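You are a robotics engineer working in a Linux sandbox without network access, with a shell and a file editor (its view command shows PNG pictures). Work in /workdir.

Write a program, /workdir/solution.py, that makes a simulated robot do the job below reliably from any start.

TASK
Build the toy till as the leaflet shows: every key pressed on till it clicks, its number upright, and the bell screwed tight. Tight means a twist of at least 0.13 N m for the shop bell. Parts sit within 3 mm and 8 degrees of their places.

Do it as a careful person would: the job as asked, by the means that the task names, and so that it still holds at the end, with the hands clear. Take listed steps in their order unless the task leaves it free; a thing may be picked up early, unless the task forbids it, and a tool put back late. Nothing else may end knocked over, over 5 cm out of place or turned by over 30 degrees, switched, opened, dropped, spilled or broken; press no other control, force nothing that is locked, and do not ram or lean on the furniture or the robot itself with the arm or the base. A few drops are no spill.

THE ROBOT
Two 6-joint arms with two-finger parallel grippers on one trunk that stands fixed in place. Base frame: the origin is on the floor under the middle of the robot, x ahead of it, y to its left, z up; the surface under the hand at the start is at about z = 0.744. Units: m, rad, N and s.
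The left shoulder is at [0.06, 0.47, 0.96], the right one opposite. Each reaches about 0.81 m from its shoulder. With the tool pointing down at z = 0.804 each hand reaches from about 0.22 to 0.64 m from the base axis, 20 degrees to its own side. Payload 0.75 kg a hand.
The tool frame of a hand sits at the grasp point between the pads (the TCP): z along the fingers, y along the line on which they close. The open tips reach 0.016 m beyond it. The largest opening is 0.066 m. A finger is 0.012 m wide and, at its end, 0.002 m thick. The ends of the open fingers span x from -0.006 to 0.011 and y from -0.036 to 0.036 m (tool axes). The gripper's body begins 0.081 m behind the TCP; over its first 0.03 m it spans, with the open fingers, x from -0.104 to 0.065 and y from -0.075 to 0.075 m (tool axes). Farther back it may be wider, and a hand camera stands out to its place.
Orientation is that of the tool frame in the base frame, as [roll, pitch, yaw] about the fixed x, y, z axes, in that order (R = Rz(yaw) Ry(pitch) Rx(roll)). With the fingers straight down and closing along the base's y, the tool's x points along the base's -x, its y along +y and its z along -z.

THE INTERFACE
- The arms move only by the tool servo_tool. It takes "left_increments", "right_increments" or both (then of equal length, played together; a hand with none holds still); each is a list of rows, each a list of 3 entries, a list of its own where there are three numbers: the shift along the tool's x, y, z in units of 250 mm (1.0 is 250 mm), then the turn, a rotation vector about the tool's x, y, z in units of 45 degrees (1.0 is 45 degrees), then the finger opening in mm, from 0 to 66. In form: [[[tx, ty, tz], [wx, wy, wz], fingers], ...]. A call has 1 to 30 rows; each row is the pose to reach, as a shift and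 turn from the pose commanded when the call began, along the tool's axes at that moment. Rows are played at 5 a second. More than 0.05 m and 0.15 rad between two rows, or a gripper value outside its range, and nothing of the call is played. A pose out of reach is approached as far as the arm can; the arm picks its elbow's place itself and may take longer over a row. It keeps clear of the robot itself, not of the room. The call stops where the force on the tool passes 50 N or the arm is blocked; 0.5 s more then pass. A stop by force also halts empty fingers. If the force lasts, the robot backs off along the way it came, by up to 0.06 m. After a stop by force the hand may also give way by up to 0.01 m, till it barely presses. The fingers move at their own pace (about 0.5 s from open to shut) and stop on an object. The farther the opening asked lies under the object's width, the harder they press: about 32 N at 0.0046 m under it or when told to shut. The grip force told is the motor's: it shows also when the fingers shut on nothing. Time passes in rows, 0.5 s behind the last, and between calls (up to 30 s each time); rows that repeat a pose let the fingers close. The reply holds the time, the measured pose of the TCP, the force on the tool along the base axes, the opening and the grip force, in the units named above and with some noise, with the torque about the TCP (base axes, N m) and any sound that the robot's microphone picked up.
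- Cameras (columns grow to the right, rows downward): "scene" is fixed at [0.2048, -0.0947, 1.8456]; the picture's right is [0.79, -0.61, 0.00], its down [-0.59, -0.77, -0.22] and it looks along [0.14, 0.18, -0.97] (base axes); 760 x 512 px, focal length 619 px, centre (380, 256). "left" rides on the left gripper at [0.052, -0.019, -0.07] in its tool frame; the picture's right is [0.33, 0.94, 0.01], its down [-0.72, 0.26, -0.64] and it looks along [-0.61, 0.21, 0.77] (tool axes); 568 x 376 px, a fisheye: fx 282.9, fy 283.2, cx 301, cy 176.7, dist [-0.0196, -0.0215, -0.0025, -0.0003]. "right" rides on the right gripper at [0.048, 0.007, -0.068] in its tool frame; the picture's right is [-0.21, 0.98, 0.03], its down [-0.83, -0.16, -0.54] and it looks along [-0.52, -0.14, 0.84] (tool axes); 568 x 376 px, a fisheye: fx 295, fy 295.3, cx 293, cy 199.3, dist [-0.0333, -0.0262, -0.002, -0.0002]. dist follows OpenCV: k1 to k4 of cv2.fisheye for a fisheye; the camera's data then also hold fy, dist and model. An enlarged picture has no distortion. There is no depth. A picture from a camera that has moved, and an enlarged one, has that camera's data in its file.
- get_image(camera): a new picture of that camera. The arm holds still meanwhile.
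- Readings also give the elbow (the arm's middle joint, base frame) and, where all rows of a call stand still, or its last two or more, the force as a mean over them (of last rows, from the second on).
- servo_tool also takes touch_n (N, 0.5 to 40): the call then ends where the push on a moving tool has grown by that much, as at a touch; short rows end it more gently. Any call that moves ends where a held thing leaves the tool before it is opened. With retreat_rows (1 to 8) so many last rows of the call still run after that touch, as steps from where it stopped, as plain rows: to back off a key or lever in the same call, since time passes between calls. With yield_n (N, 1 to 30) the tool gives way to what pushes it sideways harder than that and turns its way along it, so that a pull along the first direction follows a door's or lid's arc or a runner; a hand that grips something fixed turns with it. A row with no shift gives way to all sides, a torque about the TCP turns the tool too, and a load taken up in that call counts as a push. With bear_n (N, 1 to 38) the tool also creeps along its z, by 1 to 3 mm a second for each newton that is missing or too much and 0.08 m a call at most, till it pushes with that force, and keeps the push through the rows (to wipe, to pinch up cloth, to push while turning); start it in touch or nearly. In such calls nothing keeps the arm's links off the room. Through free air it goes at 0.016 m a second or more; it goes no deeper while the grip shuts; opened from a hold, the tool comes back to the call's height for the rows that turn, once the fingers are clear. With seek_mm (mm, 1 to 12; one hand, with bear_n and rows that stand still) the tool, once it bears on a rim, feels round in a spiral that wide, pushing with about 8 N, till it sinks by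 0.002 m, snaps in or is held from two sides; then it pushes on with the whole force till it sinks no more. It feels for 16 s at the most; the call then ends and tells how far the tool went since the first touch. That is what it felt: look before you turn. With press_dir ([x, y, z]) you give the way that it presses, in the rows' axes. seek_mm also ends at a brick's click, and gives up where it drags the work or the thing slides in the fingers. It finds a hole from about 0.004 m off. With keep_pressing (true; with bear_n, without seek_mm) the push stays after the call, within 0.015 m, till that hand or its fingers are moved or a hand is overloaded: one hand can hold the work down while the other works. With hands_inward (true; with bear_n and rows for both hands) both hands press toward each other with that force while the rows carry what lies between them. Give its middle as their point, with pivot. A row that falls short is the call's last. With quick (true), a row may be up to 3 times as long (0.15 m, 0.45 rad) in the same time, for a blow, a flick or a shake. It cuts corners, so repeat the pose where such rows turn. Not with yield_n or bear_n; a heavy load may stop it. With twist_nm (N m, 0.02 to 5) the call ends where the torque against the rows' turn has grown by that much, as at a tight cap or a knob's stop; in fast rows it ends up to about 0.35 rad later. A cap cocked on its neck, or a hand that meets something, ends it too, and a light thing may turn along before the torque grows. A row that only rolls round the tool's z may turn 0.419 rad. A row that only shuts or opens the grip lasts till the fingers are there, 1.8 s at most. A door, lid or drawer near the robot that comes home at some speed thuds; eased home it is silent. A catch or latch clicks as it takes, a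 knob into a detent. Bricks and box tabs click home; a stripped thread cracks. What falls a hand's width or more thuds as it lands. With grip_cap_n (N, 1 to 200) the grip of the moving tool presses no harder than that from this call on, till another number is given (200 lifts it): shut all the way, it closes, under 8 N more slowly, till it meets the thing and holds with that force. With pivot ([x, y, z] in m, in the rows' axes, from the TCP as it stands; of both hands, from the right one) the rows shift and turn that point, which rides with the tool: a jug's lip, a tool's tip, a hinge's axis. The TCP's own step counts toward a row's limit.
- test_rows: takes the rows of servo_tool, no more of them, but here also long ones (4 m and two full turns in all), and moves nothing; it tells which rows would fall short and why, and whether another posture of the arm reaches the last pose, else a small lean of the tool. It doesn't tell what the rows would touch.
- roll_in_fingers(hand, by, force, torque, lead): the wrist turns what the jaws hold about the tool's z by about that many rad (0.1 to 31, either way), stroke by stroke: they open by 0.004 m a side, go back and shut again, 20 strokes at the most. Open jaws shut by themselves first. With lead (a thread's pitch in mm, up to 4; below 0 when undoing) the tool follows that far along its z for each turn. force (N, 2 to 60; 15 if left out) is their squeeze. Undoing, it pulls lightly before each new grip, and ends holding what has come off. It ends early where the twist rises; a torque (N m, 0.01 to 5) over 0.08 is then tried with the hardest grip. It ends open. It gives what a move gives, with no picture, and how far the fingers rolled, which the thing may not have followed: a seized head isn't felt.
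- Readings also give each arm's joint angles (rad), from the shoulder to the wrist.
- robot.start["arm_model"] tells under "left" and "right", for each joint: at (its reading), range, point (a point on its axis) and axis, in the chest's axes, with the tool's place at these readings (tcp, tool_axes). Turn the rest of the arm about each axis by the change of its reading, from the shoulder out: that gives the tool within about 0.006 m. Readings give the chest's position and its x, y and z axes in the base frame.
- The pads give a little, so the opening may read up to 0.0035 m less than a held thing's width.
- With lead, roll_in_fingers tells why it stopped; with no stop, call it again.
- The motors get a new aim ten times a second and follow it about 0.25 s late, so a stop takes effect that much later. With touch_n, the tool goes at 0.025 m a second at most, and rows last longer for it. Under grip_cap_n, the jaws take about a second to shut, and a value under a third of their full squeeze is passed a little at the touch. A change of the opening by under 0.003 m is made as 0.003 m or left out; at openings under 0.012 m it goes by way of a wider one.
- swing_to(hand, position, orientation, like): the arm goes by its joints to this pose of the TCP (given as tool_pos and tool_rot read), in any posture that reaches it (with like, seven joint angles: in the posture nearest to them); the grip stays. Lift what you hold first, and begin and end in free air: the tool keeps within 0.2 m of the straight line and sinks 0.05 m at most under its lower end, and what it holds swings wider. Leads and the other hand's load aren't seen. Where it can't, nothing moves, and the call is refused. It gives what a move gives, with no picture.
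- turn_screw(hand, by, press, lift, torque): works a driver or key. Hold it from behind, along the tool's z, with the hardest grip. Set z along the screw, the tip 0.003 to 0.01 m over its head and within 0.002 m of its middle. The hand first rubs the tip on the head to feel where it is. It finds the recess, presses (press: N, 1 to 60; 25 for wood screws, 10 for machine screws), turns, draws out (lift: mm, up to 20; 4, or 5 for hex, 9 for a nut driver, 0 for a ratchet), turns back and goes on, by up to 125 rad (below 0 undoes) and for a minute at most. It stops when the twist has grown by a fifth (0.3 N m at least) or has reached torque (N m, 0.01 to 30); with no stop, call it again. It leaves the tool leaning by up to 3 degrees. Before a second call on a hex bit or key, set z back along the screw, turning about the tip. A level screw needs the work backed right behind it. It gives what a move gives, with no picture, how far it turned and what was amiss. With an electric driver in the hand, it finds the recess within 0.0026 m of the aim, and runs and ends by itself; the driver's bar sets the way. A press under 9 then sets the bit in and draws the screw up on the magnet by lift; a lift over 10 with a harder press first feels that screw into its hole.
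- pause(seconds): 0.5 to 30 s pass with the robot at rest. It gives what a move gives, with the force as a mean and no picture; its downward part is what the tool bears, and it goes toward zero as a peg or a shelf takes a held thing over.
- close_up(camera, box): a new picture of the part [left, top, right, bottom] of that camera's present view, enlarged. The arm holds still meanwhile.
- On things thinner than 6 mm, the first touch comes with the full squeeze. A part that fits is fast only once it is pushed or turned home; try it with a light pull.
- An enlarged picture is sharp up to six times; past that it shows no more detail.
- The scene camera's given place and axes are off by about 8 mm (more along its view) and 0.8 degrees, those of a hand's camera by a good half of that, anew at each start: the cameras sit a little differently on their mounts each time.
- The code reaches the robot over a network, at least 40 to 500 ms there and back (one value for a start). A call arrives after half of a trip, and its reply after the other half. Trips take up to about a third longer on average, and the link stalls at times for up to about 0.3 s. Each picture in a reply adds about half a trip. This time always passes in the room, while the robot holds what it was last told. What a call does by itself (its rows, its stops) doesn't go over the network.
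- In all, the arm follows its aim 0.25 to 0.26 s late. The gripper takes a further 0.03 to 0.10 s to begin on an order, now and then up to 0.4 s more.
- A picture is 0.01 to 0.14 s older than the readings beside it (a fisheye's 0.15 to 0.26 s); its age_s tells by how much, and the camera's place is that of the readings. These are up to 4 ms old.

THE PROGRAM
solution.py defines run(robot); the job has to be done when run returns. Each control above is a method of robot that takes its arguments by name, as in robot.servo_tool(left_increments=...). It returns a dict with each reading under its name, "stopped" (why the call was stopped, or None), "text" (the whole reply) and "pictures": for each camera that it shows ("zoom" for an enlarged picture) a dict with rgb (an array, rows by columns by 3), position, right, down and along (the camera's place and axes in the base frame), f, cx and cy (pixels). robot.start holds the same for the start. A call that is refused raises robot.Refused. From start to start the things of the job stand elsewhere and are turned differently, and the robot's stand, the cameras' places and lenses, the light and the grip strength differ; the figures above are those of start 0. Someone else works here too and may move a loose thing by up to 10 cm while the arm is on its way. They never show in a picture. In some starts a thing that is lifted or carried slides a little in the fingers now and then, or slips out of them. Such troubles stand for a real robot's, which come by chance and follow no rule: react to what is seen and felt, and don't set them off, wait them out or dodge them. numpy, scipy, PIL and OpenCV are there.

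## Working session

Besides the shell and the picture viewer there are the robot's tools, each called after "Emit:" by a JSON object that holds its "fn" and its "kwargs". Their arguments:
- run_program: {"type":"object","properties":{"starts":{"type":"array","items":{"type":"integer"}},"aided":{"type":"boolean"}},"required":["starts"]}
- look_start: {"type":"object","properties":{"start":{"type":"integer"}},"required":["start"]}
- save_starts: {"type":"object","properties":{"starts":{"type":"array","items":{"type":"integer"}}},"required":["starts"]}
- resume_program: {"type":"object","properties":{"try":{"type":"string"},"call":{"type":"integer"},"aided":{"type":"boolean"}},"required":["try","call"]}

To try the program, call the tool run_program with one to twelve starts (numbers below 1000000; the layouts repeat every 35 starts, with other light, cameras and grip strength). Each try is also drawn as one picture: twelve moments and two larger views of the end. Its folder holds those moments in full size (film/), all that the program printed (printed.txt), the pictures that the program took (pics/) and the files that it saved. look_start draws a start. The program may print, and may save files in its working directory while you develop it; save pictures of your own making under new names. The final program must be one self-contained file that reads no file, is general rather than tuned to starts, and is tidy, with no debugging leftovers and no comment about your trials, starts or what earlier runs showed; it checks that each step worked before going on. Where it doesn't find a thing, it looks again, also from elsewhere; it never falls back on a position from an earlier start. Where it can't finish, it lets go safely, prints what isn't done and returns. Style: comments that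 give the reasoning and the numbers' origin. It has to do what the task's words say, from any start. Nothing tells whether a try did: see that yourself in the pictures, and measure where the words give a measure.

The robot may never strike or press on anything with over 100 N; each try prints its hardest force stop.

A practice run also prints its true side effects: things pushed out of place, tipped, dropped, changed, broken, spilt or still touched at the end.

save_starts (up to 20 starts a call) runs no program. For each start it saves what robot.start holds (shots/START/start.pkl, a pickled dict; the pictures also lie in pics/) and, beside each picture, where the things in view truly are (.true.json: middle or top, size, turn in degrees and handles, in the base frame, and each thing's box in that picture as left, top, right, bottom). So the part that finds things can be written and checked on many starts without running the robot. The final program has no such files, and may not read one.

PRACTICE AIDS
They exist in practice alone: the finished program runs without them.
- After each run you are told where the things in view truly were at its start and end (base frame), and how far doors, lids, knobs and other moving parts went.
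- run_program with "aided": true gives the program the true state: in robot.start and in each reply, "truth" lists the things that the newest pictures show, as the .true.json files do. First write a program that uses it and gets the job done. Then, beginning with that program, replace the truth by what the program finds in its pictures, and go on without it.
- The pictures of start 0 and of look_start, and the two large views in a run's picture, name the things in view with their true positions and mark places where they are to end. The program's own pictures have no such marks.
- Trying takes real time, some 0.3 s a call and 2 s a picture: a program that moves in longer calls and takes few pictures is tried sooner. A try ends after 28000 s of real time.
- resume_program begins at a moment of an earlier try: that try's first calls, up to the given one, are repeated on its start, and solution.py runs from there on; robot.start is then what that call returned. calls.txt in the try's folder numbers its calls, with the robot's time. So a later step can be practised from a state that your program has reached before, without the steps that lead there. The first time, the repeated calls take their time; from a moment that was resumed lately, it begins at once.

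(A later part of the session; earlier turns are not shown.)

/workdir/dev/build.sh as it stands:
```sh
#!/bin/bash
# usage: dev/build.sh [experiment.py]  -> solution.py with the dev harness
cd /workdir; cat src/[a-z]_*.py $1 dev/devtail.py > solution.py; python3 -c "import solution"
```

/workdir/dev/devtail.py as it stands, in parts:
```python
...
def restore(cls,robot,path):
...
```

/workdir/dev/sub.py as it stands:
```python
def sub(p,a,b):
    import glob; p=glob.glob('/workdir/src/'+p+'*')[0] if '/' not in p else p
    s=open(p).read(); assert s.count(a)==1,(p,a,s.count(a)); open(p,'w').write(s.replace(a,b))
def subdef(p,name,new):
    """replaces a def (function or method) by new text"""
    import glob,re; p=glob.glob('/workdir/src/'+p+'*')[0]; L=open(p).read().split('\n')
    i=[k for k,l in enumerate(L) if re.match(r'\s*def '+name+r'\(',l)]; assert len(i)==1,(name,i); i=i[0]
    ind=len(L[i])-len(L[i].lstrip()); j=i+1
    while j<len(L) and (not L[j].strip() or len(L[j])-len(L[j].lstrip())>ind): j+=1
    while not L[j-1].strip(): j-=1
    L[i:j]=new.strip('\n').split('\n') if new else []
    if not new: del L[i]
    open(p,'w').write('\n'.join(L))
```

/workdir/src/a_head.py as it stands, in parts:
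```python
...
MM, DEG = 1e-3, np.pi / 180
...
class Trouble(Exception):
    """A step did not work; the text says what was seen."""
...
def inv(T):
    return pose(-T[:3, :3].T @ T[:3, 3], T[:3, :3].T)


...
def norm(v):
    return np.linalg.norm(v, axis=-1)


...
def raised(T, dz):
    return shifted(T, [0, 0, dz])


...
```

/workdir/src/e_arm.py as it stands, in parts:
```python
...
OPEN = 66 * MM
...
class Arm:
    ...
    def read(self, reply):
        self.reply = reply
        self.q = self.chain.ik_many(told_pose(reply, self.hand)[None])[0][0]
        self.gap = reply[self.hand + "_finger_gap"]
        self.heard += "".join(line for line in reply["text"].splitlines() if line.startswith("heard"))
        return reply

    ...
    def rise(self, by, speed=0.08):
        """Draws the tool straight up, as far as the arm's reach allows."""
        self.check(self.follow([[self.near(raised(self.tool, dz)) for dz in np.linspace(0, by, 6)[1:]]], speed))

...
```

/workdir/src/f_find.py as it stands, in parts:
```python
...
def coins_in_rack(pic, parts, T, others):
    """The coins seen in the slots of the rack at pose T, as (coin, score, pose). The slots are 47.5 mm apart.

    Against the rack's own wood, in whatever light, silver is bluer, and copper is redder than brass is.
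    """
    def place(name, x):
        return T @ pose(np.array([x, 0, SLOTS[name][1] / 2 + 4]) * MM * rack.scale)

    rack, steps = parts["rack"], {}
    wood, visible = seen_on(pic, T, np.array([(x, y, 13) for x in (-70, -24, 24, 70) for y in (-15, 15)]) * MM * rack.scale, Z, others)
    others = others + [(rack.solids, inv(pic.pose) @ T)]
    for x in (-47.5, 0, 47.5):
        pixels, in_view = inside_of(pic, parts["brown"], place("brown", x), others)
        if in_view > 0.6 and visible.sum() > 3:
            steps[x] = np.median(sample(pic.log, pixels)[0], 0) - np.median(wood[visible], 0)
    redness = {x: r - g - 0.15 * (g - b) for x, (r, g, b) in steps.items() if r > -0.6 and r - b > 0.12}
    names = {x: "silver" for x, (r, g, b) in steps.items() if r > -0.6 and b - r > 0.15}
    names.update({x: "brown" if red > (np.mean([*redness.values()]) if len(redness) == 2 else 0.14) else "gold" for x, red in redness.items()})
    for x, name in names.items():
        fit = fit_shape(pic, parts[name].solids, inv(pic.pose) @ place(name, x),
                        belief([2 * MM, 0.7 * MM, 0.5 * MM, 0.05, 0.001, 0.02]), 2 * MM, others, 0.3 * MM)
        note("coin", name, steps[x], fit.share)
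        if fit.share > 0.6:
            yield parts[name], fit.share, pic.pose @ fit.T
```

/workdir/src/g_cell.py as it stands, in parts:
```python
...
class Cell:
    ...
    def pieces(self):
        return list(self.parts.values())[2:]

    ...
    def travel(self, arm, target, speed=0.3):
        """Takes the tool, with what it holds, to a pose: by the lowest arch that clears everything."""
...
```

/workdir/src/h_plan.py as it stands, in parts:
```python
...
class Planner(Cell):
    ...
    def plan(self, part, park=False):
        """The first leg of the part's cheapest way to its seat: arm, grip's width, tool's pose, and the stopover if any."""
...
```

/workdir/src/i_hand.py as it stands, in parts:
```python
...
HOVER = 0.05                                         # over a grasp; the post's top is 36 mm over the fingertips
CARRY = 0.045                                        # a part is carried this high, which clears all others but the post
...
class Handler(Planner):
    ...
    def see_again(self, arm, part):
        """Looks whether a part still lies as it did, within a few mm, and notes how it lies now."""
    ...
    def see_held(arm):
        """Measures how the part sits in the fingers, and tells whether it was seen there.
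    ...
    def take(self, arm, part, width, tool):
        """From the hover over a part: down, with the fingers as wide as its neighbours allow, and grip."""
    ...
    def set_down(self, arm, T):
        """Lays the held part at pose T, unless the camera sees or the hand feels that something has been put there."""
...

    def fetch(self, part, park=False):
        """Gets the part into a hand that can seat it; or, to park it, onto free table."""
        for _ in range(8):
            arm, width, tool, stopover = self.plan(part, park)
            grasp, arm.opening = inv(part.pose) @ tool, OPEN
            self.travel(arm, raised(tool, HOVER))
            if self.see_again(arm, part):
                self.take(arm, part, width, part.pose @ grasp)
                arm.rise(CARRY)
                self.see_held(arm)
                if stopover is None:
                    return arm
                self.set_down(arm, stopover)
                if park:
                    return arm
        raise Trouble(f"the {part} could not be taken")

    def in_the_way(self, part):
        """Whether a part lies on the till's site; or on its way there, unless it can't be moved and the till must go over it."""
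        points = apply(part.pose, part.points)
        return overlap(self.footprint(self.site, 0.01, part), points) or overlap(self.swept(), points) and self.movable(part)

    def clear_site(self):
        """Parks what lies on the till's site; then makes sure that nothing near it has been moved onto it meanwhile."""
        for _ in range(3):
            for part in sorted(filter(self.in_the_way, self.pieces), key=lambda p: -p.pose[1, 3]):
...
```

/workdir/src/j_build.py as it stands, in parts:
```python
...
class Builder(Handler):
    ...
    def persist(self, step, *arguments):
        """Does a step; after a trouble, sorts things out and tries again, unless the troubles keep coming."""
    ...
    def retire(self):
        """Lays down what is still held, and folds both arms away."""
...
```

```bash
cd /workdir && grep -n "tried" src/*.py && grep -n "def lose" -A5 src/*.py && cat > /tmp/e.py <<'EOF'
exec(open('/workdir/dev/sub.py').read())
sub('f_find','''    Against the rack's own wood, in whatever light, silver is bluer, and copper is redder than brass is.
''','''    Against the rack's own wood, in whatever light, silver is bluer, and copper is redder than brass is. An empty slot is only darker.
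''')
sub('f_find','''    redness = {x: r - g - 0.15 * (g - b) for x, (r, g, b) in steps.items() if r > -0.6 and r - b > 0.12}
    names = {x: "silver" for x, (r, g, b) in steps.items() if r > -0.6 and b - r > 0.15}
''','''    names, redness = {}, {}
    for x, (r, g, b) in steps.items():
        red = r - g - 0.15 * (g - b)
        if b - r > 0.18:
            names[x] = "silver"
        elif r - b > 0.12 and (red > 0.16 or r + 2 * (r - b) > -0.2):
            redness[x] = red
''')
subdef('i_hand','fetch','''
    def fetch(self, part, park=False):
        """Gets the part into a hand that can seat it; or, to park it, onto free table.

        A part that has not moved, yet doesn't show from two sides close by, is taken as it was measured from farther off.
        """
        unseen = 0
        for _ in range(8):
            arm, width, tool, stopover = self.plan(part, park)
            was, arm.opening = part.pose, OPEN
            self.travel(arm, raised(tool, HOVER))
            if unseen > 1 or self.see_again(arm, part):
                self.take(arm, part, width, part.pose @ inv(was) @ tool)
                arm.rise(CARRY)
                self.see_held(arm)
                if stopover is not None:
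                    self.set_down(arm, stopover)
                if stopover is None or park:
                    return arm
                unseen = 0
            elif norm((part.pose - was)[:3, 3]) < 6 * MM:
                part.tried.append(tool)
                unseen += 1
        raise Trouble(f"the {part} could not be taken")
''')
EOF
python3 /tmp/e.py && dev/build.sh && cat src/j_build.py
```

```text
src/b_parts.py:66:        self.tried = []                              # the tool's poses at failed attempts; the next had better come from another side
src/h_plan.py:75:            cost += sum(2.0 * (tools[:, :3, 0] @ T[:3, 0] > 0.85) * (norm((tools - T)[:, :2, 3]) < 0.05) for T in part.tried)
src/i_hand.py:26:            # Where a side is as bright as the table, the outline may settle beside the part; then nearer guesses are tried.
src/i_hand.py:117:        part.tried.append(tool)
src/i_hand.py:125:        part.tried.pop()
src/i_hand.py:319:                arm.part.tried.append(arm.tool)
src/j_build.py:80:        if not drawer.tried and not self.see_held(arm):
src/b_parts.py:69:    def lose(self):
src/b_parts.py-70-        """pose: where it is; score: how good that sighting was; on: the rack or the till, if it rides on one."""
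src/b_parts.py-71-        self.pose, self.score, self.on = None, 0.0, None
src/b_parts.py-72-
src/b_parts.py-73-    def __str__(self):
src/b_parts.py-74-        return f"key {self.name}" if self.name in STEMS else f"{self.name} coin" if self.name in SLOTS else self.name
--
src/e_arm.py:112:    def lose_aim(self):
src/e_arm.py-113-        """After a stop the robot has changed both arms' aims by itself; the next swing sets one anew."""
src/e_arm.py-114-        for arm in (self, self.other):
src/e_arm.py-115-            arm.aim, arm.aim_known = arm.q + arm.lead(arm.q, 0), False
src/e_arm.py-116-
src/e_arm.py-117-    def check(self, stopped):


# ---------------------------------------------------------------- building

# How far (mm) each part goes from its first touch to where the hand leaves it.
DEPTHS = {**dict.fromkeys(STEMS, 10.2), **dict.fromkeys(SLOTS, 11.5), "drawer": 49.3, "bell": 7.6, "roll": 25, "post": 13, "display": 15.5}
# Aims (mm along and across the pads) for one attempt after another. Most seats guide a part in from 1.7 mm off, and
# how it sits is least sure along the pads. A round coin finds its own way along its slot, but has only 1 mm across it.
AIMS = [(0, 0), (0, 0), (2, 0), (-2, 0), (0, 1.5), (0, -1.5), (4, 0), (-4, 0)]
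COIN_AIMS = [(0, across) for across in (0, 1, -1, 2, -2, 0.5, -0.5, 1.5, -1.5, 3, -3)]
PUSH_FITS = (*STEMS, "post", "display")
PRESSES = (10, 18, 27, 36)                           # N; push fits need up to 32
HOME = 1.6 * MM                                      # a part that stands out less is in place: about half of the 3 mm allowed
WOUND = -2.7                                         # a stroke on the bell turns the wrist from here to the opposite angle
TIGHT = 0.13                                         # N m, the twist asked for
DOME = lathed("brown", [(17.3 * np.cos(a), 5.5 + 9.3 * np.sin(a)) for a in np.linspace(0, 1.4, 6)])


class Builder(Handler):
    """The leaflet's steps."""

    @property
    def mishaps(self):
        """What can end a step: a failed check, a refused move, or a picture that leaves a fit nothing to work on."""
        return Trouble, self.robot.Refused, ValueError, cv2.error

    def way_out(self, part):
        return self.till.pose[:3, :3] @ (-Y if part.name == "drawer" else Z)

    def standing_out(self, arm):
        """How far the held part is out of its seat."""
        return (arm.tool @ arm.held - self.seat_of(arm.part))[:3, 3] @ self.way_out(arm.part)

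    def entered(self, arm):
        """Whether the held part is far enough in to stay: half way; or, as the roll's forks are open, all but 5 mm."""
        return self.standing_out(arm) < (5 if arm.part.name == "roll" else DEPTHS[arm.part.name] / 2) * MM * self.scale

    def seat_tool(self, arm, out=0.0):
        """The tool's pose with the held part so far out of its seat."""
        return shifted(self.tool_for(arm, self.seat_of(arm.part), True), out * self.way_out(arm.part))

    def line_up(self, arm, depth, offset):
        """Brings the held part to 3 mm over its seat, measuring both with the one camera."""
        self.see_till(arm)
        self.see_held(arm)
        arm.check(arm.line(shifted(self.seat_tool(arm, depth + 3.5 * MM), offset), 0.05))
        self.see_till(arm, 2 * MM)
        self.steer(arm, shifted(self.seat_tool(arm, depth + 3 * MM), offset), 0.9 * MM, Z, 4)

    def slide_in(self, arm, force):
        """Moves the held part into its seat and presses with this force. Tells how far it still stands out."""
        arm.check(arm.line(self.seat_tool(arm), 0.02, push=-force * Z))
        note("slide_in", arm.part.name, force, inv(self.seat_of(arm.part)) @ arm.tool @ arm.held)
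        return self.standing_out(arm)

    def feed_drawer(self, arm):
        """Feeds the held drawer in as one does by hand, since its play (1 mm to each side, 2.5 mm overhead) is finer than the arm's aim.

        One corner goes in first, well inside the opening and sinking till it is on the sill. That corner is laid
        against its wall, and the drawer swings straight about it. Where it catches, the camera sees the light till go along.
        """
        drawer, depth = arm.part, DEPTHS["drawer"] * self.scale
        side = 1 if arm.near(self.seat_tool(arm))[5] > 0 else -1          # the way in which the wrist has room
        corner = np.array([75 * side, 56, 0]) * MM * self.scale

        def tool(aside, inward, up, yaw):
            R = Rz(side * yaw * DEG)
            return self.seat_of(drawer) @ pose(corner - R @ corner + np.array([side * aside, inward - depth, up]) * MM, R) @ inv(arm.held)

        def goes(speed, *stops):
            """Moves by these stops (mm and degrees), and tells how far in the first and the other corner then are."""
            for stop in stops:
                arm.check(arm.line(tool(*stop), speed, learn=False))
            self.see_till(arm, 0.012)
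            self.see_held(arm)
            note("feed", inv(self.seat_of(drawer)) @ arm.tool @ arm.held)
            corners = corner * [[1, 1, 1], [-1, 1, 1]]
            return (apply(inv(self.seat_of(drawer)) @ arm.tool @ arm.held, corners) - corners)[:, 1] / MM + depth

        if not drawer.tried and not self.see_held(arm):
            raise Trouble("the drawer sits askew in the fingers")
        self.travel(arm, tool(-4, -20, 3, 5))
        goes(0.03)
        for up in (2.5, 4, 0.5, 2.5):
            goes(0.03, (-4, -4, up, 5))
            self.steer(arm, tool(-4, -3, up, 5), 1.5 * MM, self.way_out(drawer))
            if (goes(0.005, (-4, 3, up, 5), (-4, 8, -3, 5))[0] > 3 and goes(0.012, (4, 7, 0, 5), (4, 10, 0, 0))[1] > 3
                    and goes(0.025, (0, 30, 0, 0))[0] > 18 and goes(0.025, (0, depth, 0, 0))[0] > depth / 2):
                return
            goes(0.04, (0, -6, 1, 2))
            if norm((self.till.pose - self.site)[:2, 3]) > 0.04:          # pushed any farther, the till may shove other things
                break
        raise Trouble("the drawer doesn't go into the till")

    def enter(self, arm):
        """Lowers the held part into its seat. Where it meets the rim, aims again, at last a little to each side."""
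        part = arm.part
        depth = DEPTHS[part.name] * MM * self.scale
        self.travel(arm, self.seat_tool(arm, depth + 0.022))
        for along, across in COIN_AIMS if part.name in SLOTS else AIMS:
            self.line_up(arm, depth, (along * np.cross(Z, arm.tool[:3, 1]) + across * arm.tool[:3, 1]) * MM)
            if depth / 2 < self.slide_in(arm, 2) < depth - 2 * MM:
                self.slide_in(arm, 8)
            if self.entered(arm):
                return
            arm.check(arm.line(raised(arm.tool, depth + 0.015 - self.standing_out(arm)), 0.05))
        raise Trouble(f"the {part} doesn't go into its seat")

    def place(self, part):
        """Takes a part to its seat, presses it in if it is a push fit, and lets go."""
        if part.name in ("drawer", "bell") and np.any(np.abs(step_to(self.site, self.till.pose)) > [0.025] * 3 + [0.2] * 3):
            self.bring_till()                        # it has been pushed off its site, and its stems are still free
        if self.astray(part) and part.name not in SLOTS:           # how it leans isn't sure; on the table it rights itself
            self.fetch(part, park=True)
        arm = self.fetch(part)
        checkpoint(self, "held " + part.name)
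        arm.heard = ""
        (self.feed_drawer if part.name == "drawer" else self.enter)(arm)
        for force in PRESSES if part.name in PUSH_FITS else ():
            if "snap" in arm.heard or (self.slide_in(arm, force) < MM and part.name not in STEMS):
                break
        # A key that hasn't clicked may have slid up in the fingers instead of down its stem.
        if part.name in STEMS and "snap" not in arm.heard and not (self.see_held(arm) and abs(self.standing_out(arm)) < 4 * MM):
            raise Trouble(f"the {part} is not on its stem")
        part.on = self.till
        self.let_go(arm, self.seat_of(part), 3 * MM)
        part.clicked = "snap" in arm.heard           # a key that the fingers held askew clicks only as they open

    def proud(self, arm, part):
        """How far a part on the till stands out of its place, the one way in which its seat leaves it free; infinite if it isn't seen."""
        self.see_till(arm)
        place, way = self.till.pose @ part.place, self.way_out(part)
        pic = arm.look_at(apply(part.pose, part.middle), part.radius + 0.02)
        solids, others, outs = part.solids, self.hiding(pic, [part]), (0, 3, 6, 10)
        if part.name == "bell":                      # its skirt mirrors the deck, so only the dome shows
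            solids, outs = [DOME.resized(self.scale)], (0, 2, 4, 6, 8)
        if part.name == "drawer":                    # and of the shut drawer, only the knob
            solids, outs = part.solids[3:4], range(0, 90, 4)
        tilt = 0.003 if part.name in STEMS else 0.02
        spread = 4 * MM * np.abs(way @ place[:3, :3]) + 0.3 * MM + X * 1.5 * MM * (part.name in ("roll", "drawer"))
        fit = max((fit_shape(pic, solids, inv(pic.pose) @ shifted(place, out * MM * way), belief([*spread, tilt, tilt, 0.03]),
                             0.7 * MM, others, 0.3 * MM) for out in outs), key=lambda f: f.share)
        note("proud", part.name, fit.share, inv(place) @ pic.pose @ fit.T)
        if fit.share < 0.7 or part.name in STEMS and norm((pic.pose @ fit.T - place)[:2, 3]) > 2 * MM:
            return np.inf
        part.pose = pic.pose @ fit.T
        return (part.pose - place)[:3, 3] @ way

    def measure(self, part):
        """proud, from where the hand is or else from other sides; a doubtful case gets a second view."""
        outs = [self.proud(self.arms[self.busy], part)]
        for spin, side in ((0, 0), (70, 20), (-70, -20), (150, 0)):
            point = apply(part.pose, part.middle - Y * 0.06 * (part.name == "drawer"))
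            arm = self.nearest_arm(point)
            if np.isfinite(outs).sum() < 1 + (HOME < min(outs) < 5 * HOME) and self.view_from(arm, point, 0.22, spin * DEG, side * DEG, 20 * DEG):
                outs.append(self.proud(arm, part))
        if np.isfinite(min(outs)) or part.clicked:   # where the camera fails, the click has to do
            return np.nan_to_num(min(outs), posinf=0)
        part.lose()
        raise Trouble(f"the {part} is not seen in its seat")

    def poke(self, part, point, poses):
        """The arm, and its tool's pose in the part's frame, that best has shut fingertips at a point of the part."""
        turned = [Rx(a * DEG) @ Ry(b * DEG) @ Rz(c * 90 * DEG) @ DOWN for a in range(-24, 33, 8) for b in range(-24, 25, 8) for c in range(4)]
        tools = np.array([pose(np.array(point) * MM * self.scale - R @ FINGERTIP, R) for R in turned])
        costs = np.array([self.holds(arm, part, np.array(poses), self.obstacles(part), True, (tools, np.full(len(tools), -LEEWAY)))[0].sum(0)
                          for arm in self.arms.values()])
        k, best = np.unravel_index(costs.argmin(), costs.shape)
        note("poke", HANDS[k], costs.min(), tools[best])
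        if np.isinf(costs.min()):
            raise Trouble(f"no hand reaches the {part}")
        arm = self.arms[HANDS[k]]
        return arm, inv(poses[0]) @ self.holds(arm, part, poses[0][None], [], True, (tools[best][None], np.zeros(1)))[1][0, 0]

    def push_home(self, part, force):
        """Pushes with shut fingertips: on the drawer's knob till the till itself gives way by some mm; else on the part's top."""
        drawer = part.name == "drawer"
        point = (0, -82, 12) if drawer else (0, 0, part.points[:, 2].max() / MM / self.scale)
        arm, tool = self.poke(part, point, [part.pose, self.till.pose @ part.place])
        before = 0.012 * self.way_out(part)
        arm.opening, arm.heard = OPEN, ""
        self.travel(arm, shifted(part.pose @ tool, before + 0.04 * Z))
        self.see_till(arm)
        arm.grip(0)
        arm.check(arm.line(shifted(part.pose @ tool, before), 0.06))
        home = self.till.pose @ part.place @ tool
        if drawer:
            arm.check(arm.line(shifted(home, -0.4 * before), 0.03, learn=False))
        else:
            arm.check(arm.line(home, 0.02, push=-force * Z))
        arm.check(arm.line(shifted(arm.tool, before), 0.05))
        part.clicked |= "snap" in arm.heard
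        arm.rise(HOVER)
        arm.grip(OPEN)

    @staticmethod
    def bear(arm, force):
        """Presses down with about this force from where the tool is; with 0, rests there. The wrist keeps its twist."""
        beyond = arm.beyond(-force * Z)
        aim = arm.q + arm.lead(arm.q, np.clip(beyond / 0.002, -1, 1)) + beyond
        arm.check(arm.play([np.r_[aim[:5], arm.aim[5]]] * 2))

    @staticmethod
    def twist(arm, by, step, **options):
        """Rolls the wrist clockwise, so much a row. Tells why it was stopped, if it was, and the twist then read."""
        stopped = arm.play([arm.aim + np.eye(6)[5] * angle for angle in np.r_[np.arange(step, by, step), by, by]], **options)
        return stopped, arm.reply[arm.hand + "_wrist_torque"][2]

    def stroke(self, arm, idle):
        """Turns the gripped bell through the wrist's range, noting the idle twists. Tells whether it met its seat."""
        self.bear(arm, 4)
        for _ in range(6):
            stopped, twist = self.twist(arm, -WOUND / 3, 0.1, twist_nm=0.12)
            if stopped or twist > np.median(idle) + 0.12 or arm.gap < arm.span - 2.5 * MM:
                return True
            idle.append(twist)
        return False

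    def tighten(self, arm, idle):
        """Twists the seated bell on by small steps, bearing down so that the till's feet hold. Tells the twist reached.

        At 20 N m a rad, a step adds 0.1 N m at the most. A reading is good to 0.04 N m, so the twist is taken
        well past the one asked for; where the pads slip before that, many readings are averaged.
        """
        self.bear(arm, 6)
        twists = [0.0] * 3
        while np.mean(twists[-4:]) < TIGHT + 0.07:
            if len(twists) > 100 or arm.gap < arm.span - 2.5 * MM:
                return np.mean(twists[-20:])
            twists.append(self.twist(arm, 0.005, 0.005)[1] - idle)
            note("tighten", [twists[-1] + idle], idle)
        return np.mean(twists[-4:])

    def screw_bell(self, bell):
        """Screws the bell down, stroke by stroke. The twist read while it runs freely is the wrist's own friction."""
        self.measure(bell)
        costs, tools = zip(*[self.holds(arm, bell, self.seat_of(bell)[None], [], True) for arm in self.arms.values()])
        k, _, best = np.unravel_index(np.argmin(costs), np.shape(costs))
        if np.isinf(np.min(costs)):
            raise Trouble("no hand reaches the bell")
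        arm, grasp, idle = self.arms[HANDS[k]], inv(self.seat_of(bell)) @ tools[k][0, best], [0.1]

        def wound_back(height):
            upright = levelled(self.till.pose @ bell.place, (self.till.pose @ bell.place)[2, 3] + height)
            return arm.chain.fk(np.r_[arm.near(upright @ grasp)[:5], WOUND])

        arm.opening = bell.widths[0] + 0.014
        self.travel(arm, wound_back(0.03))
        for _ in range(12):                          # the thread has four turns, which take five strokes
            height = self.proud(arm, bell)
            if np.isinf(height):
                raise Trouble("the bell is not seen on its stud")
            arm.check(arm.line(wound_back(height), 0.05))
            self.steer(arm, wound_back(height), 0.8 * MM)
            arm.check(arm.grip(0, 2))
            arm.span = bell.widths[0] - 2 * MM       # the pads give that much; a smaller gap means that they are slipping off
            twist = self.stroke(arm, idle) and self.tighten(arm, np.median(idle))
            self.bear(arm, 0)
            arm.grip(bell.widths[0] + 0.014, 2)
            if twist > TIGHT + 0.015:
                arm.rise(HOVER)
                if self.measure(bell) > HOME:
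                    raise Trouble("the bell binds before it is down")
                bell.clicked = True
                return print(f"bell: tightened with {twist:.2f} N m")
            if not arm.aim_known:
                arm.rise(0.03)
                self.travel(arm, wound_back(0.03))
            arm.check(arm.follow([[np.r_[arm.angles[:5], WOUND]]]))
        raise Trouble("the bell doesn't get tight")

    def fit(self, part):
        """One step of the leaflet, from whatever state an earlier attempt has left."""
        if part.on is not self.till:
            self.place(part)
        if part.name == "bell" and not part.clicked:
            self.screw_bell(part)
        home = HOME * (2 if part.name in (*SLOTS, "roll") else 1)         # these have play, which makes them seem higher
        for force in (*PRESSES[1:], None):
            out = self.measure(part)
            # A key's click tells more than the camera. Once a part has been pushed as hard as any needs,
            # a click that wasn't heard or 1 mm of error in the measure doesn't count.
            if (part.clicked if part.name in STEMS else out < home) or not force and out < home + MM * (part.name not in STEMS):
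                part.pose = self.till.pose @ part.place if part.name in PUSH_FITS else part.pose
                return
            if force:
                self.push_home(part, force if part.name in PUSH_FITS else 3)
        raise Trouble(f"the {part} stands out of its place")

    def inspect(self, part):
        point = apply(part.pose, part.middle - Y * 0.06 * (part.name == "drawer"))
        self.view_from(self.nearest_arm(point), point, 0.22, 0, 0, 20 * DEG)
        self.fit(part)

    def persist(self, step, *arguments):
        """Does a step; after a trouble, sorts things out and tries again, unless the troubles keep coming."""
        troubles = []
        while True:
            try:
                if troubles:
                    self.recover()
                return step(*arguments)
            except self.mishaps as trouble:
                note("TROUBLE", trouble, "" if isinstance(trouble, Trouble) else _tb.format_exc())
                troubles.append(str(trouble))
                if troubles.count(troubles[-1]) == 6 or len(troubles) == 14:
                    raise
                print(trouble)

    def build(self):
        self.measure_up()
        self.persist(self.survey)
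        self.persist(self.bring_till)
        for part in self.pieces:
            checkpoint(self, "before " + part.name)
            self.persist(self.fit, part)
            part.done = True
        checkpoint(self, "built")
        for part in self.pieces:                     # what has no catch may have been knocked since it went in
            if not part.clicked:
                part.done = False
                self.persist(self.inspect, part)
                part.done = True

    def retire(self):
        """Lays down what is still held, and folds both arms away."""
        for arm in sorted(self.arms.values(), key=lambda a: a.hand != self.busy):
            try:
                if arm.part:
                    self.recover()
                if arm.hand == self.busy:
                    arm.grip(max(arm.opening, arm.gap + LEEWAY))
                    self.travel(arm, arm.chain.fk(REST))
            except self.mishaps as trouble:
                print(trouble)


def run(robot):
    builder = Builder(robot)
    try:
        builder.build()
        print("The till is built.")
    except builder.mishaps as trouble:
        print(f"Stopped: {trouble}. Not done:", ", ".join(str(part) for part in builder.pieces if not part.done) or "all of it")
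    finally:
        builder.retire()
```

```bash
cd /workdir && cat > /tmp/x.py <<'EOF'


def run(robot):
    c = restore(Builder, robot, '/workdir/runs/048_start3084/cp/955.pkl')
    for part in c.pieces[c.pieces.index(c.parts['brown']):]:
        try:
            c.persist(c.fit, part)
            print('done', part.name)
        except Trouble as e:
            print('FAILED', part.name, e)
    c.retire()
EOF
dev/build.sh /tmp/x.py; ls runs/048_start3084/cp/955.pkl
```

```text
runs/048_start3084/cp/955.pkl
```

Emit:
{"fn": "resume_program", "kwargs": {"try": "048_start3084", "call": 955}}

```text
start 3084: the program ran to its end; ended at 1451 s after 149 calls; force stops 0; side effects: none; picture: runs/049_start3084/film.png
truly, at the start (base frame, m): till body middle [0.564, -0.039, 0.778], turned 164.0 degrees; cash insert middle [0.587, 0.266, 0.756], turned -179.0 degrees; display post middle [0.653, -0.263, 0.772], turned -56.0 degrees; price display middle [0.365, -0.101, 0.759], turned -147.0 degrees; paper roll middle [0.592, -0.379, 0.755], turned 14.0 degrees; gold play coin middle [0.348, -0.289, 0.76], turned 122.0 degrees; silver play coin middle [0.398, -0.37, 0.758], turned 123.0 degrees; brown play coin middle [0.374, -0.33, 0.756], turned -57.0 degrees; number five key middle [0.406, 0.148, 0.746], turned 79.0 degrees; number seven key middle [0.63, 0.12, 0.746], turned 8.0 degrees; number two key middle [0.407, 0.321, 0.746], turned -28.0 degrees; number nine key middle [0.29, 0.031, 0.746], turned 111.0 degrees; number one key middle [0.467, 0.106, 0.746], turned -82.0 degrees; number zero key middle [0.354, 0.128, 0.746], turned 137.0 degrees; number eight key middle [0.398, 0.225, 0.746], turned 13.0 degrees; number three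 key middle [0.388, 0.27, 0.746], turned -32.0 degrees
truly, at the end (base frame, m): till body middle [0.388, -0.005, 0.778], turned -165.0 degrees; cash insert middle [0.379, 0.03, 0.762], turned -165.0 degrees; display post middle [0.451, -0.05, 0.824], turned -74.0 degrees; price display middle [0.451, -0.051, 0.864], turned -164.0 degrees; paper roll middle [0.325, -0.077, 0.809], turned 15.0 degrees; gold play coin middle [0.308, -0.022, 0.806], turned 15.0 degrees; silver play coin middle [0.301, 0.007, 0.804], turned 15.0 degrees; brown play coin middle [0.293, 0.036, 0.802], turned -165.0 degrees; number five key middle [0.429, 0.03, 0.797], turned -164.0 degrees; number seven key middle [0.473, 0.004, 0.797], turned -164.0 degrees; number two key middle [0.419, 0.065, 0.797], turned -164.0 degrees; number nine key middle [0.403, -0.015, 0.797], turned -165.0 degrees; number one key middle [0.454, 0.075, 0.797], turned -164.0 degrees; number zero key middle [0.347, 0.045, 0.797], turned -164.0 degrees; number eight key middle [0.438, -0.005, 0.797], turned -165.0 degrees; number three key middle [0.384, 0.055, 0.797], turned -164.0 degrees
done brown
done silver
done gold
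done roll
done post
done display
real 221 s, cpu 7 s, 123 MB
```

```bash
cd /workdir && python3 dev/final.py && wc -l solution.py && sed -n 1,60p solution.py
```

```text
2361 lines; longest 146
2360 solution.py
"""Builds the toy till as its leaflet shows.

The leaflet's order: drawer, bell, keys 7 8 9, 4 5 6, 1 2 3 0, total key, coins, paper roll, post, display.

The seats have about 1 mm of play, while the arms' readings are off by millimetres and degrees. Hence:
- Both arms and their hand cameras are first calibrated on the till, which also gives the table's height and the kit's size.
- Things are found by fitting their shapes' outlines to enlarged pictures. A key's number tells which it is and which way it lies.
- The till is carried to free table where both hands reach its seats upright; parts that lie there are set aside first.
- A held part and the till are measured with the same camera just before they meet, so that camera's errors cancel.
- Each step is checked, by the click, the twist or the camera. After a trouble the hands are emptied, what is near them
  is looked for anew, and the step is done again.

Units are m, rad and N, unless a comment or the factor MM or DEG says otherwise. A pose is a 4 x 4 matrix.
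"""
import itertools

import cv2
import numpy as np
from scipy.spatial import ConvexHull
from scipy.spatial.transform import Rotation

cv2.setNumThreads(1)
MM, DEG = 1e-3, np.pi / 180
HANDS = ("left", "right")


class Trouble(Exception):
    """A step did not work; the text says what was seen."""


# ---------------------------------------------------------------- geometry

def pose(p=(0, 0, 0), R=np.eye(3)):
    T = np.eye(4)
    T[:3, :3], T[:3, 3] = R, p
    return T


def inv(T):
    return pose(-T[:3, :3].T @ T[:3, 3], T[:3, :3].T)


def apply(T, points):
    return np.asarray(points) @ T[:3, :3].T + T[:3, 3]


def turn(vector):
    return cv2.Rodrigues(np.asarray(vector, float))[0]


def turn_of(R):
    return Rotation.from_matrix(R[:3, :3]).as_rotvec()


def Rx(a):
    return turn([a, 0, 0])


def Ry(a):
    return turn([0, a, 0])
```

Emit:
{"fn": "run_program", "kwargs": {"starts": [210,211,212,213,214,215,216,217]}}

```text
start 210: the program ran to its end; ended at 1392 s after 1114 calls; force stops 0; side effects: none; picture: runs/050_start210/film.png
truly, at the start (base frame, m): till body middle [0.477, -0.036, 0.783], turned -96.0 degrees; cash insert middle [0.574, 0.24, 0.761], turned 91.0 degrees; display post middle [0.369, -0.244, 0.777], turned -176.0 degrees; price display middle [0.609, -0.28, 0.764], turned 108.0 degrees; paper roll middle [0.424, -0.354, 0.76], turned -29.0 degrees; gold play coin middle [0.287, -0.262, 0.765], turned 78.0 degrees; silver play coin middle [0.306, -0.171, 0.763], turned 78.0 degrees; brown play coin middle [0.296, -0.217, 0.761], turned 78.0 degrees; number five key middle [0.258, 0.12, 0.752], turned -4.0 degrees; number seven key middle [0.455, 0.439, 0.752], turned -7.0 degrees; number two key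 middle [0.307, -0.091, 0.752], turned -172.0 degrees; number nine key middle [0.463, 0.124, 0.752], turned 106.0 degrees; number one key middle [0.343, 0.463, 0.752], turned -174.0 degrees; number zero key middle [0.267, 0.08, 0.752], turned 30.0 degrees; number eight key middle [0.536, 0.121, 0.752], turned -18.0 degrees; number three key middle [0.327, 0.374, 0.752], turned -28.0 degrees
truly, at the end (base frame, m): till body middle [0.348, -0.008, 0.783], turned -165.0 degrees; cash insert middle [0.339, 0.026, 0.767], turned -165.0 degrees; display post middle [0.41, -0.053, 0.828], turned -165.0 degrees; price display middle [0.41, -0.053, 0.868], turned -165.0 degrees; paper roll middle [0.286, -0.077, 0.814], turned 14.0 degrees; gold play coin middle [0.269, -0.025, 0.811], turned -166.0 degrees; silver play coin middle [0.263, 0.005, 0.809], turned -165.0 degrees; brown play coin middle [0.255, 0.034, 0.807], turned -166.0 degrees; number five key middle [0.389, 0.025, 0.802], turned -166.0 degrees; number seven key middle [0.433, 0.0, 0.802], turned -165.0 degrees; number two key middle [0.38, 0.06, 0.802], turned -166.0 degrees; number nine key middle [0.363, -0.018, 0.802], turned -165.0 degrees; number one key middle [0.414, 0.069, 0.802], turned -165.0 degrees; number zero key middle [0.308, 0.042, 0.802], turned -165.0 degrees; number eight key middle [0.398, -0.009, 0.802], turned -165.0 degrees; number three key middle [0.345, 0.051, 0.802], turned -165.0 degrees
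bell: tightened with 0.25 N m
The till is built.

start 211: the program ran to its end; ended at 1303 s after 954 calls; force stops 0; side effects: none; picture: runs/050_start211/film.png
truly, at the start (base frame, m): till body middle [0.565, 0.109, 0.775], turned -170.0 degrees; cash insert middle [0.584, 0.412, 0.753], turned -159.0 degrees; display post middle [0.339, -0.085, 0.769], turned 96.0 degrees; price display middle [0.528, -0.362, 0.756], turned 131.0 degrees; paper roll middle [0.327, -0.015, 0.751], turned 154.0 degrees; gold play coin middle [0.437, -0.165, 0.757], turned 94.0 degrees; silver play coin middle [0.444, -0.262, 0.755], turned 92.0 degrees; brown play coin middle [0.441, -0.214, 0.752], turned 94.0 degrees; number five key middle [0.402, 0.358, 0.743], turned 97.0 degrees; number seven key middle [0.387, 0.532, 0.743], turned 54.0 degrees; number two key middle [0.37, 0.008, 0.743], turned -155.0 degrees; number nine key middle [0.309, 0.097, 0.743], turned 161.0 degrees; number one key middle [0.331, 0.175, 0.743], turned 84.0 degrees; number zero key middle [0.423, 0.449, 0.743], turned 77.0 degrees; number eight key middle [0.303, 0.474, 0.743], turned 105.0 degrees; number three key middle [0.467, 0.293, 0.743], turned -143.0 degrees
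truly, at the end (base frame, m): till body middle [0.432, 0.001, 0.775], turned -162.0 degrees; cash insert middle [0.42, 0.037, 0.759], turned -161.0 degrees; display post middle [0.498, -0.042, 0.822], turned -72.0 degrees; price display middle [0.497, -0.042, 0.863], turned -161.0 degrees; paper roll middle [0.372, -0.075, 0.807], turned -162.0 degrees; gold play coin middle [0.352, -0.021, 0.804], turned -162.0 degrees; silver play coin middle [0.341, 0.008, 0.802], turned -161.0 degrees; brown play coin middle [0.332, 0.038, 0.8], turned -162.0 degrees; number five key middle [0.472, 0.038, 0.795], turned -162.0 degrees; number seven key middle [0.519, 0.015, 0.795], turned -162.0 degrees; number two key middle [0.46, 0.074, 0.795], turned -162.0 degrees; number nine key middle [0.448, -0.009, 0.795], turned -162.0 degrees; number one key middle [0.495, 0.085, 0.795], turned -161.0 degrees; number zero key middle [0.387, 0.049, 0.795], turned -161.0 degrees; number eight key middle [0.483, 0.003, 0.795], turned -162.0 degrees; number three key middle [0.424, 0.062, 0.795], turned -161.0 degrees
bell: tightened with 0.20 N m
The till is built.

start 212: the program ran to its end; ended at 1514 s after 1106 calls; force stops 0; side effects: none; picture: runs/050_start212/film.png
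truly, at the start (base frame, m): till body middle [0.563, -0.127, 0.779], turned -86.0 degrees; cash insert middle [0.504, 0.263, 0.758], turned 102.0 degrees; display post middle [0.415, -0.239, 0.773], turned -122.0 degrees; price display middle [0.717, -0.39, 0.761], turned 54.0 degrees; paper roll middle [0.335, -0.489, 0.757], turned -114.0 degrees; gold play coin middle [0.394, -0.377, 0.761], turned 116.0 degrees; silver play coin middle [0.434, -0.461, 0.76], turned -64.0 degrees; brown play coin middle [0.415, -0.42, 0.758], turned 115.0 degrees; number five key middle [0.298, -0.195, 0.748], turned 163.0 degrees; number seven key middle [0.356, 0.227, 0.748], turned 23.0 degrees; number two key middle [0.386, 0.062, 0.748], turned -111.0 degrees; number nine key middle [0.311, 0.299, 0.748], turned -142.0 degrees; number one key middle [0.289, 0.243, 0.748], turned -20.0 degrees; number zero key middle [0.259, 0.148, 0.748], turned -103.0 degrees; number eight key middle [0.5, 0.038, 0.748], turned -32.0 degrees; number three key middle [0.575, 0.026, 0.748], turned 3.0 degrees
truly, at the end (base frame, m): till body middle [0.37, -0.008, 0.779], turned -168.0 degrees; cash insert middle [0.363, 0.026, 0.764], turned -168.0 degrees; display post middle [0.429, -0.055, 0.824], turned 102.0 degrees; price display middle [0.429, -0.055, 0.863], turned -168.0 degrees; paper roll middle [0.307, -0.073, 0.81], turned 12.0 degrees; gold play coin middle [0.29, -0.021, 0.807], turned 11.0 degrees; silver play coin middle [0.284, 0.009, 0.805], turned -168.0 degrees; brown play coin middle [0.278, 0.037, 0.803], turned 12.0 degrees; number five key middle [0.411, 0.024, 0.798], turned -168.0 degrees; number seven key middle [0.454, -0.004, 0.798], turned -167.0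 degrees; number two key middle [0.404, 0.058, 0.798], turned -168.0 degrees; number nine key middle [0.384, -0.019, 0.798], turned -168.0 degrees; number one key middle [0.439, 0.066, 0.798], turned -168.0 degrees; number zero key middle [0.332, 0.043, 0.798], turned -168.0 degrees; number eight key middle [0.419, -0.011, 0.798], turned -168.0 degrees; number three key middle [0.369, 0.051, 0.798], turned -167.0 degrees
bell: tightened with 0.21 N m
The till is built.

start 213: the program ran to its end; ended at 1540 s after 1155 calls; force stops 0; side effects: none; picture: runs/050_start213/film.png
truly, at the start (base frame, m): till body middle [0.505, -0.094, 0.786], turned 174.0 degrees; cash insert middle [0.537, 0.28, 0.762], turned 3.0 degrees; display post middle [0.52, -0.525, 0.78], turned -148.0 degrees; price display middle [0.473, -0.431, 0.766], turned -23.0 degrees; paper roll middle [0.257, -0.153, 0.761], turned 152.0 degrees; gold play coin middle [0.265, -0.504, 0.766], turned 84.0 degrees; silver play coin middle [0.275, -0.403, 0.764], turned 85.0 degrees; brown play coin middle [0.27, -0.455, 0.762], turned -96.0 degrees; number five key middle [0.264, 0.102, 0.752], turned -89.0 degrees; number seven key middle [0.343, 0.079, 0.752], turned 64.0 degrees; number two key middle [0.39, 0.203, 0.752], turned 112.0 degrees; number nine key middle [0.334, 0.239, 0.752], turned -32.0 degrees; number one key middle [0.394, 0.037, 0.752], turned -90.0 degrees; number zero key middle [0.454, 0.046, 0.752], turned -166.0 degrees; number eight key middle [0.396, 0.332, 0.752], turned 23.0 degrees; number three key middle [0.402, 0.092, 0.752], turned 28.0 degrees
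truly, at the end (base frame, m): till body middle [0.36, -0.006, 0.786], turned 180.0 degrees; cash insert middle [0.361, 0.032, 0.769], turned 180.0 degrees; display post middle [0.412, -0.071, 0.835], turned 180.0 degrees; price display middle [0.412, -0.071, 0.878], turned 180.0 degrees; paper roll middle [0.276, -0.062, 0.819], turned 0.0 degrees; gold play coin middle [0.273, -0.001, 0.816], turned -1.0 degrees; silver play coin middle [0.275, 0.032, 0.814], turned -180.0 degrees; brown play coin middle [0.275, 0.064, 0.812], turned 0.0 degrees; number five key middle [0.412, 0.018, 0.806], turned 180.0 degrees; number seven key middle [0.451, -0.021, 0.806], turned -180.0 degrees; number two key middle [0.413, 0.057, 0.806], turned 180.0 degrees; number nine key middle [0.373, -0.021, 0.806], turned 180.0 degrees; number one key middle [0.452, 0.056, 0.806], turned 180.0 degrees; number zero key middle [0.333, 0.057, 0.806], turned 180.0 degrees; number eight key middle [0.412, -0.021, 0.806], turned 180.0 degrees; number three key middle [0.374, 0.057, 0.806], turned 179.0 degrees
something lies where the key 6 was to be set down
something lies where the key 3 was to be set down
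the till could not be carried to its site
bell: tightened with 0.25 N m
The till is built.

start 214: the program ran to its end; ended at 1361 s after 1003 calls; force stops 1, the hardest at 50 N; side effects: none; picture: runs/050_start214/film.png
truly, at the start (base frame, m): till body middle [0.564, -0.039, 0.778], turned 164.0 degrees; cash insert middle [0.587, 0.266, 0.756], turned -179.0 degrees; display post middle [0.653, -0.263, 0.772], turned -56.0 degrees; price display middle [0.365, -0.101, 0.759], turned -147.0 degrees; paper roll middle [0.592, -0.379, 0.755], turned 14.0 degrees; gold play coin middle [0.348, -0.289, 0.76], turned 122.0 degrees; silver play coin middle [0.398, -0.37, 0.758], turned 123.0 degrees; brown play coin middle [0.374, -0.33, 0.756], turned -57.0 degrees; number five key middle [0.406, 0.148, 0.746], turned 79.0 degrees; number seven key middle [0.63, 0.12, 0.746], turned 8.0 degrees; number two key middle [0.407, 0.321, 0.746], turned -28.0 degrees; number nine key middle [0.29, 0.031, 0.746], turned 111.0 degrees; number one key middle [0.467, 0.105, 0.746], turned -82.0 degrees; number zero key middle [0.354, 0.128, 0.746], turned 137.0 degrees; number eight key middle [0.398, 0.225, 0.746], turned 13.0 degrees; number three key middle [0.388, 0.27, 0.746], turned -32.0 degrees
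truly, at the end (base frame, m): till body middle [0.39, 0.0, 0.778], turned -165.0 degrees; cash insert middle [0.381, 0.035, 0.762], turned -165.0 degrees; display post middle [0.452, -0.045, 0.824], turned -74.0 degrees; price display middle [0.452, -0.045, 0.864], turned -164.0 degrees; paper roll middle [0.328, -0.071, 0.809], turned 15.0 degrees; gold play coin middle [0.309, -0.017, 0.806], turned 15.0 degrees; silver play coin middle [0.303, 0.012, 0.804], turned 16.0 degrees; brown play coin middle [0.295, 0.041, 0.802], turned -164.0 degrees; number five key middle [0.43, 0.035, 0.797], turned -164.0 degrees; number seven key middle [0.475, 0.009, 0.797], turned -164.0 degrees; number two key middle [0.421, 0.07, 0.797], turned -165.0 degrees; number nine key middle [0.405, -0.01, 0.797], turned -165.0 degrees; number one key middle [0.456, 0.079, 0.797], turned -165.0 degrees; number zero key middle [0.349, 0.05, 0.797], turned -164.0 degrees; number eight key middle [0.44, -0.001, 0.797], turned -164.0 degrees; number three key middle [0.386, 0.06, 0.797], turned -165.0 degrees
bell: tightened with 0.21 N m
The till is built.

start 215: the program ran to its end; ended at 1374 s after 1016 calls; force stops 0; side effects: none; picture: runs/050_start215/film.png
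truly, at the start (base frame, m): till body middle [0.562, 0.036, 0.785], turned -48.0 degrees; cash insert middle [0.567, 0.351, 0.764], turned -80.0 degrees; display post middle [0.576, -0.25, 0.779], turned -151.0 degrees; price display middle [0.442, -0.053, 0.767], turned 107.0 degrees; paper roll middle [0.723, -0.319, 0.763], turned -23.0 degrees; gold play coin middle [0.352, -0.28, 0.768], turned 100.0 degrees; silver play coin middle [0.336, -0.192, 0.766], turned 100.0 degrees; brown play coin middle [0.344, -0.237, 0.764], turned 100.0 degrees; number five key middle [0.331, 0.083, 0.755], turned 76.0 degrees; number seven key middle [0.315, 0.469, 0.755], turned -173.0 degrees; number two key middle [0.37, -0.072, 0.755], turned -180.0 degrees; number nine key middle [0.31, 0.05, 0.755], turned 118.0 degrees; number one key middle [0.312, 0.308, 0.755], turned -173.0 degrees; number zero key middle [0.374, 0.177, 0.755], turned -171.0 degrees; number eight key middle [0.458, 0.33, 0.755], turned 70.0 degrees; number three key middle [0.544, 0.216, 0.755], turned 61.0 degrees
truly, at the end (base frame, m): till body middle [0.398, 0.014, 0.785], turned -169.0 degrees; cash insert middle [0.391, 0.048, 0.77], turned -168.0 degrees; display post middle [0.453, -0.033, 0.828], turned -169.0 degrees; price display middle [0.453, -0.033, 0.866], turned -169.0 degrees; paper roll middle [0.335, -0.049, 0.814], turned 11.0 degrees; gold play coin middle [0.324, 0.003, 0.812], turned -169.0 degrees; silver play coin middle [0.318, 0.031, 0.81], turned -169.0 degrees; brown play coin middle [0.311, 0.059, 0.808], turned -168.0 degrees; number five key middle [0.439, 0.043, 0.803], turned -169.0 degrees; number seven key middle [0.479, 0.016, 0.803], turned -169.0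 degrees; number two key middle [0.432, 0.077, 0.803], turned -169.0 degrees; number nine key middle [0.412, 0.003, 0.803], turned -169.0 degrees; number one key middle [0.466, 0.084, 0.803], turned -168.0 degrees; number zero key middle [0.363, 0.064, 0.803], turned -169.0 degrees; number eight key middle [0.445, 0.01, 0.803], turned -169.0 degrees; number three key middle [0.398, 0.071, 0.803], turned -169.0 degrees
bell: tightened with 0.21 N m
The till is built.

start 216: the program ran to its end; ended at 1540 s after 1074 calls; force stops 1, the hardest at 50 N; side effects: none; picture: runs/050_start216/film.png
truly, at the start (base frame, m): till body middle [0.531, -0.026, 0.784], turned -101.0 degrees; cash insert middle [0.48, 0.3, 0.76], turned 79.0 degrees; display post middle [0.393, -0.022, 0.777], turned 171.0 degrees; price display middle [0.455, -0.372, 0.763], turned -150.0 degrees; paper roll middle [0.271, -0.238, 0.759], turned -160.0 degrees; gold play coin middle [0.388, -0.291, 0.764], turned -121.0 degrees; silver play coin middle [0.341, -0.379, 0.762], turned 62.0 degrees; brown play coin middle [0.364, -0.336, 0.76], turned 64.0 degrees; number five key middle [0.363, 0.343, 0.75], turned 10.0 degrees; number seven key middle [0.634, 0.213, 0.75], turned -93.0 degrees; number two key middle [0.342, 0.198, 0.75], turned 34.0 degrees; number nine key middle [0.31, 0.131, 0.75], turned 102.0 degrees; number one key middle [0.285, 0.324, 0.75], turned -118.0 degrees; number zero key middle [0.346, 0.007, 0.75], turned -123.0 degrees; number eight key middle [0.337, 0.522, 0.75], turned -149.0 degrees; number three key middle [0.512, 0.149, 0.75], turned -161.0 degrees
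truly, at the end (base frame, m): till body middle [0.36, 0.018, 0.784], turned -180.0 degrees; cash insert middle [0.361, 0.055, 0.766], turned 180.0 degrees; display post middle [0.412, -0.047, 0.832], turned 90.0 degrees; price display middle [0.411, -0.047, 0.875], turned -180.0 degrees; paper roll middle [0.277, -0.038, 0.817], turned 1.0 degrees; gold play coin middle [0.276, 0.022, 0.814], turned 0.0 degrees; silver play coin middle [0.275, 0.054, 0.812], turned 180.0 degrees; brown play coin middle [0.274, 0.086, 0.809], turned -180.0 degrees; number five key middle [0.412, 0.041, 0.804], turned 180.0 degrees; number seven key middle [0.45, 0.003, 0.804], turned -180.0 degrees; number two key middle [0.412, 0.08, 0.804], turned 180.0 degrees; number nine key middle [0.373, 0.003, 0.804], turned -180.0 degrees; number one key middle [0.45, 0.08, 0.804], turned 180.0 degrees; number zero key middle [0.332, 0.08, 0.804], turned 180.0 degrees; number eight key middle [0.412, 0.003, 0.804], turned 180.0 degrees; number three key middle [0.373, 0.08, 0.804], turned 180.0 degrees
bell: tightened with 0.20 N m
The till is built.

start 217: the program ran to its end; ended at 1453 s after 950 calls; force stops 0; side effects: none; picture: runs/050_start217/film.png
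truly, at the start (base frame, m): till body middle [0.498, 0.041, 0.778], turned 178.0 degrees; cash insert middle [0.578, 0.44, 0.755], turned -87.0 degrees; display post middle [0.432, -0.214, 0.772], turned -69.0 degrees; price display middle [0.585, -0.302, 0.758], turned 103.0 degrees; paper roll middle [0.483, -0.267, 0.753], turned 7.0 degrees; gold play coin middle [0.292, -0.255, 0.759], turned -113.0 degrees; silver play coin middle [0.332, -0.162, 0.757], turned 70.0 degrees; brown play coin middle [0.312, -0.21, 0.754], turned 67.0 degrees; number five key middle [0.63, 0.179, 0.744], turned 75.0 degrees; number seven key middle [0.427, 0.371, 0.744], turned 149.0 degrees; number two key middle [0.315, 0.417, 0.744], turned -77.0 degrees; number nine key middle [0.346, 0.189, 0.744], turned -68.0 degrees; number one key middle [0.298, 0.145, 0.744], turned 126.0 degrees; number zero key middle [0.321, 0.365, 0.744], turned -115.0 degrees; number eight key middle [0.342, 0.293, 0.744], turned 17.0 degrees; number three key middle [0.426, 0.496, 0.744], turned -35.0 degrees
truly, at the end (base frame, m): till body middle [0.379, -0.002, 0.778], turned -165.0 degrees; cash insert middle [0.371, 0.035, 0.761], turned -165.0 degrees; display post middle [0.446, -0.051, 0.827], turned -75.0 degrees; price display middle [0.446, -0.051, 0.87], turned -165.0 degrees; paper roll middle [0.312, -0.078, 0.812], turned 15.0 degrees; gold play coin middle [0.294, -0.02, 0.809], turned 14.0 degrees; silver play coin middle [0.287, 0.011, 0.806], turned -166.0 degrees; brown play coin middle [0.279, 0.043, 0.804], turned -166.0 degrees; number five key middle [0.423, 0.035, 0.799], turned -165.0 degrees; number seven key middle [0.471, 0.007, 0.799], turned -165.0 degrees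; number two key middle [0.413, 0.072, 0.799], turned -165.0 degrees; number nine key middle [0.396, -0.013, 0.799], turned -165.0 degrees; number one key middle [0.451, 0.082, 0.799], turned -165.0 degrees; number zero key middle [0.336, 0.052, 0.799], turned -165.0 degrees; number eight key middle [0.433, -0.003, 0.799], turned -165.0 degrees; number three key middle [0.376, 0.062, 0.799], turned -165.0 degrees
bell: tightened with 0.23 N m
The till is built.
```

```bash
cd /workdir && ls runs/050_start213 runs/050_start213/film && df -h /workdir | tail -1
```

```text
runs/050_start213:
calls.txt
film
film.png
pics
printed.txt
solution.py

runs/050_start213/film:
00_0s.png
01_46s.png
02_90s.png
03_147s.png
04_234s.png
05_370s.png
06_512s.png
07_669s.png
08_826s.png
09_1020s.png
10_1258s.png
11_1540s.png
/dev/vda        252G   14G   68G  17% /
```

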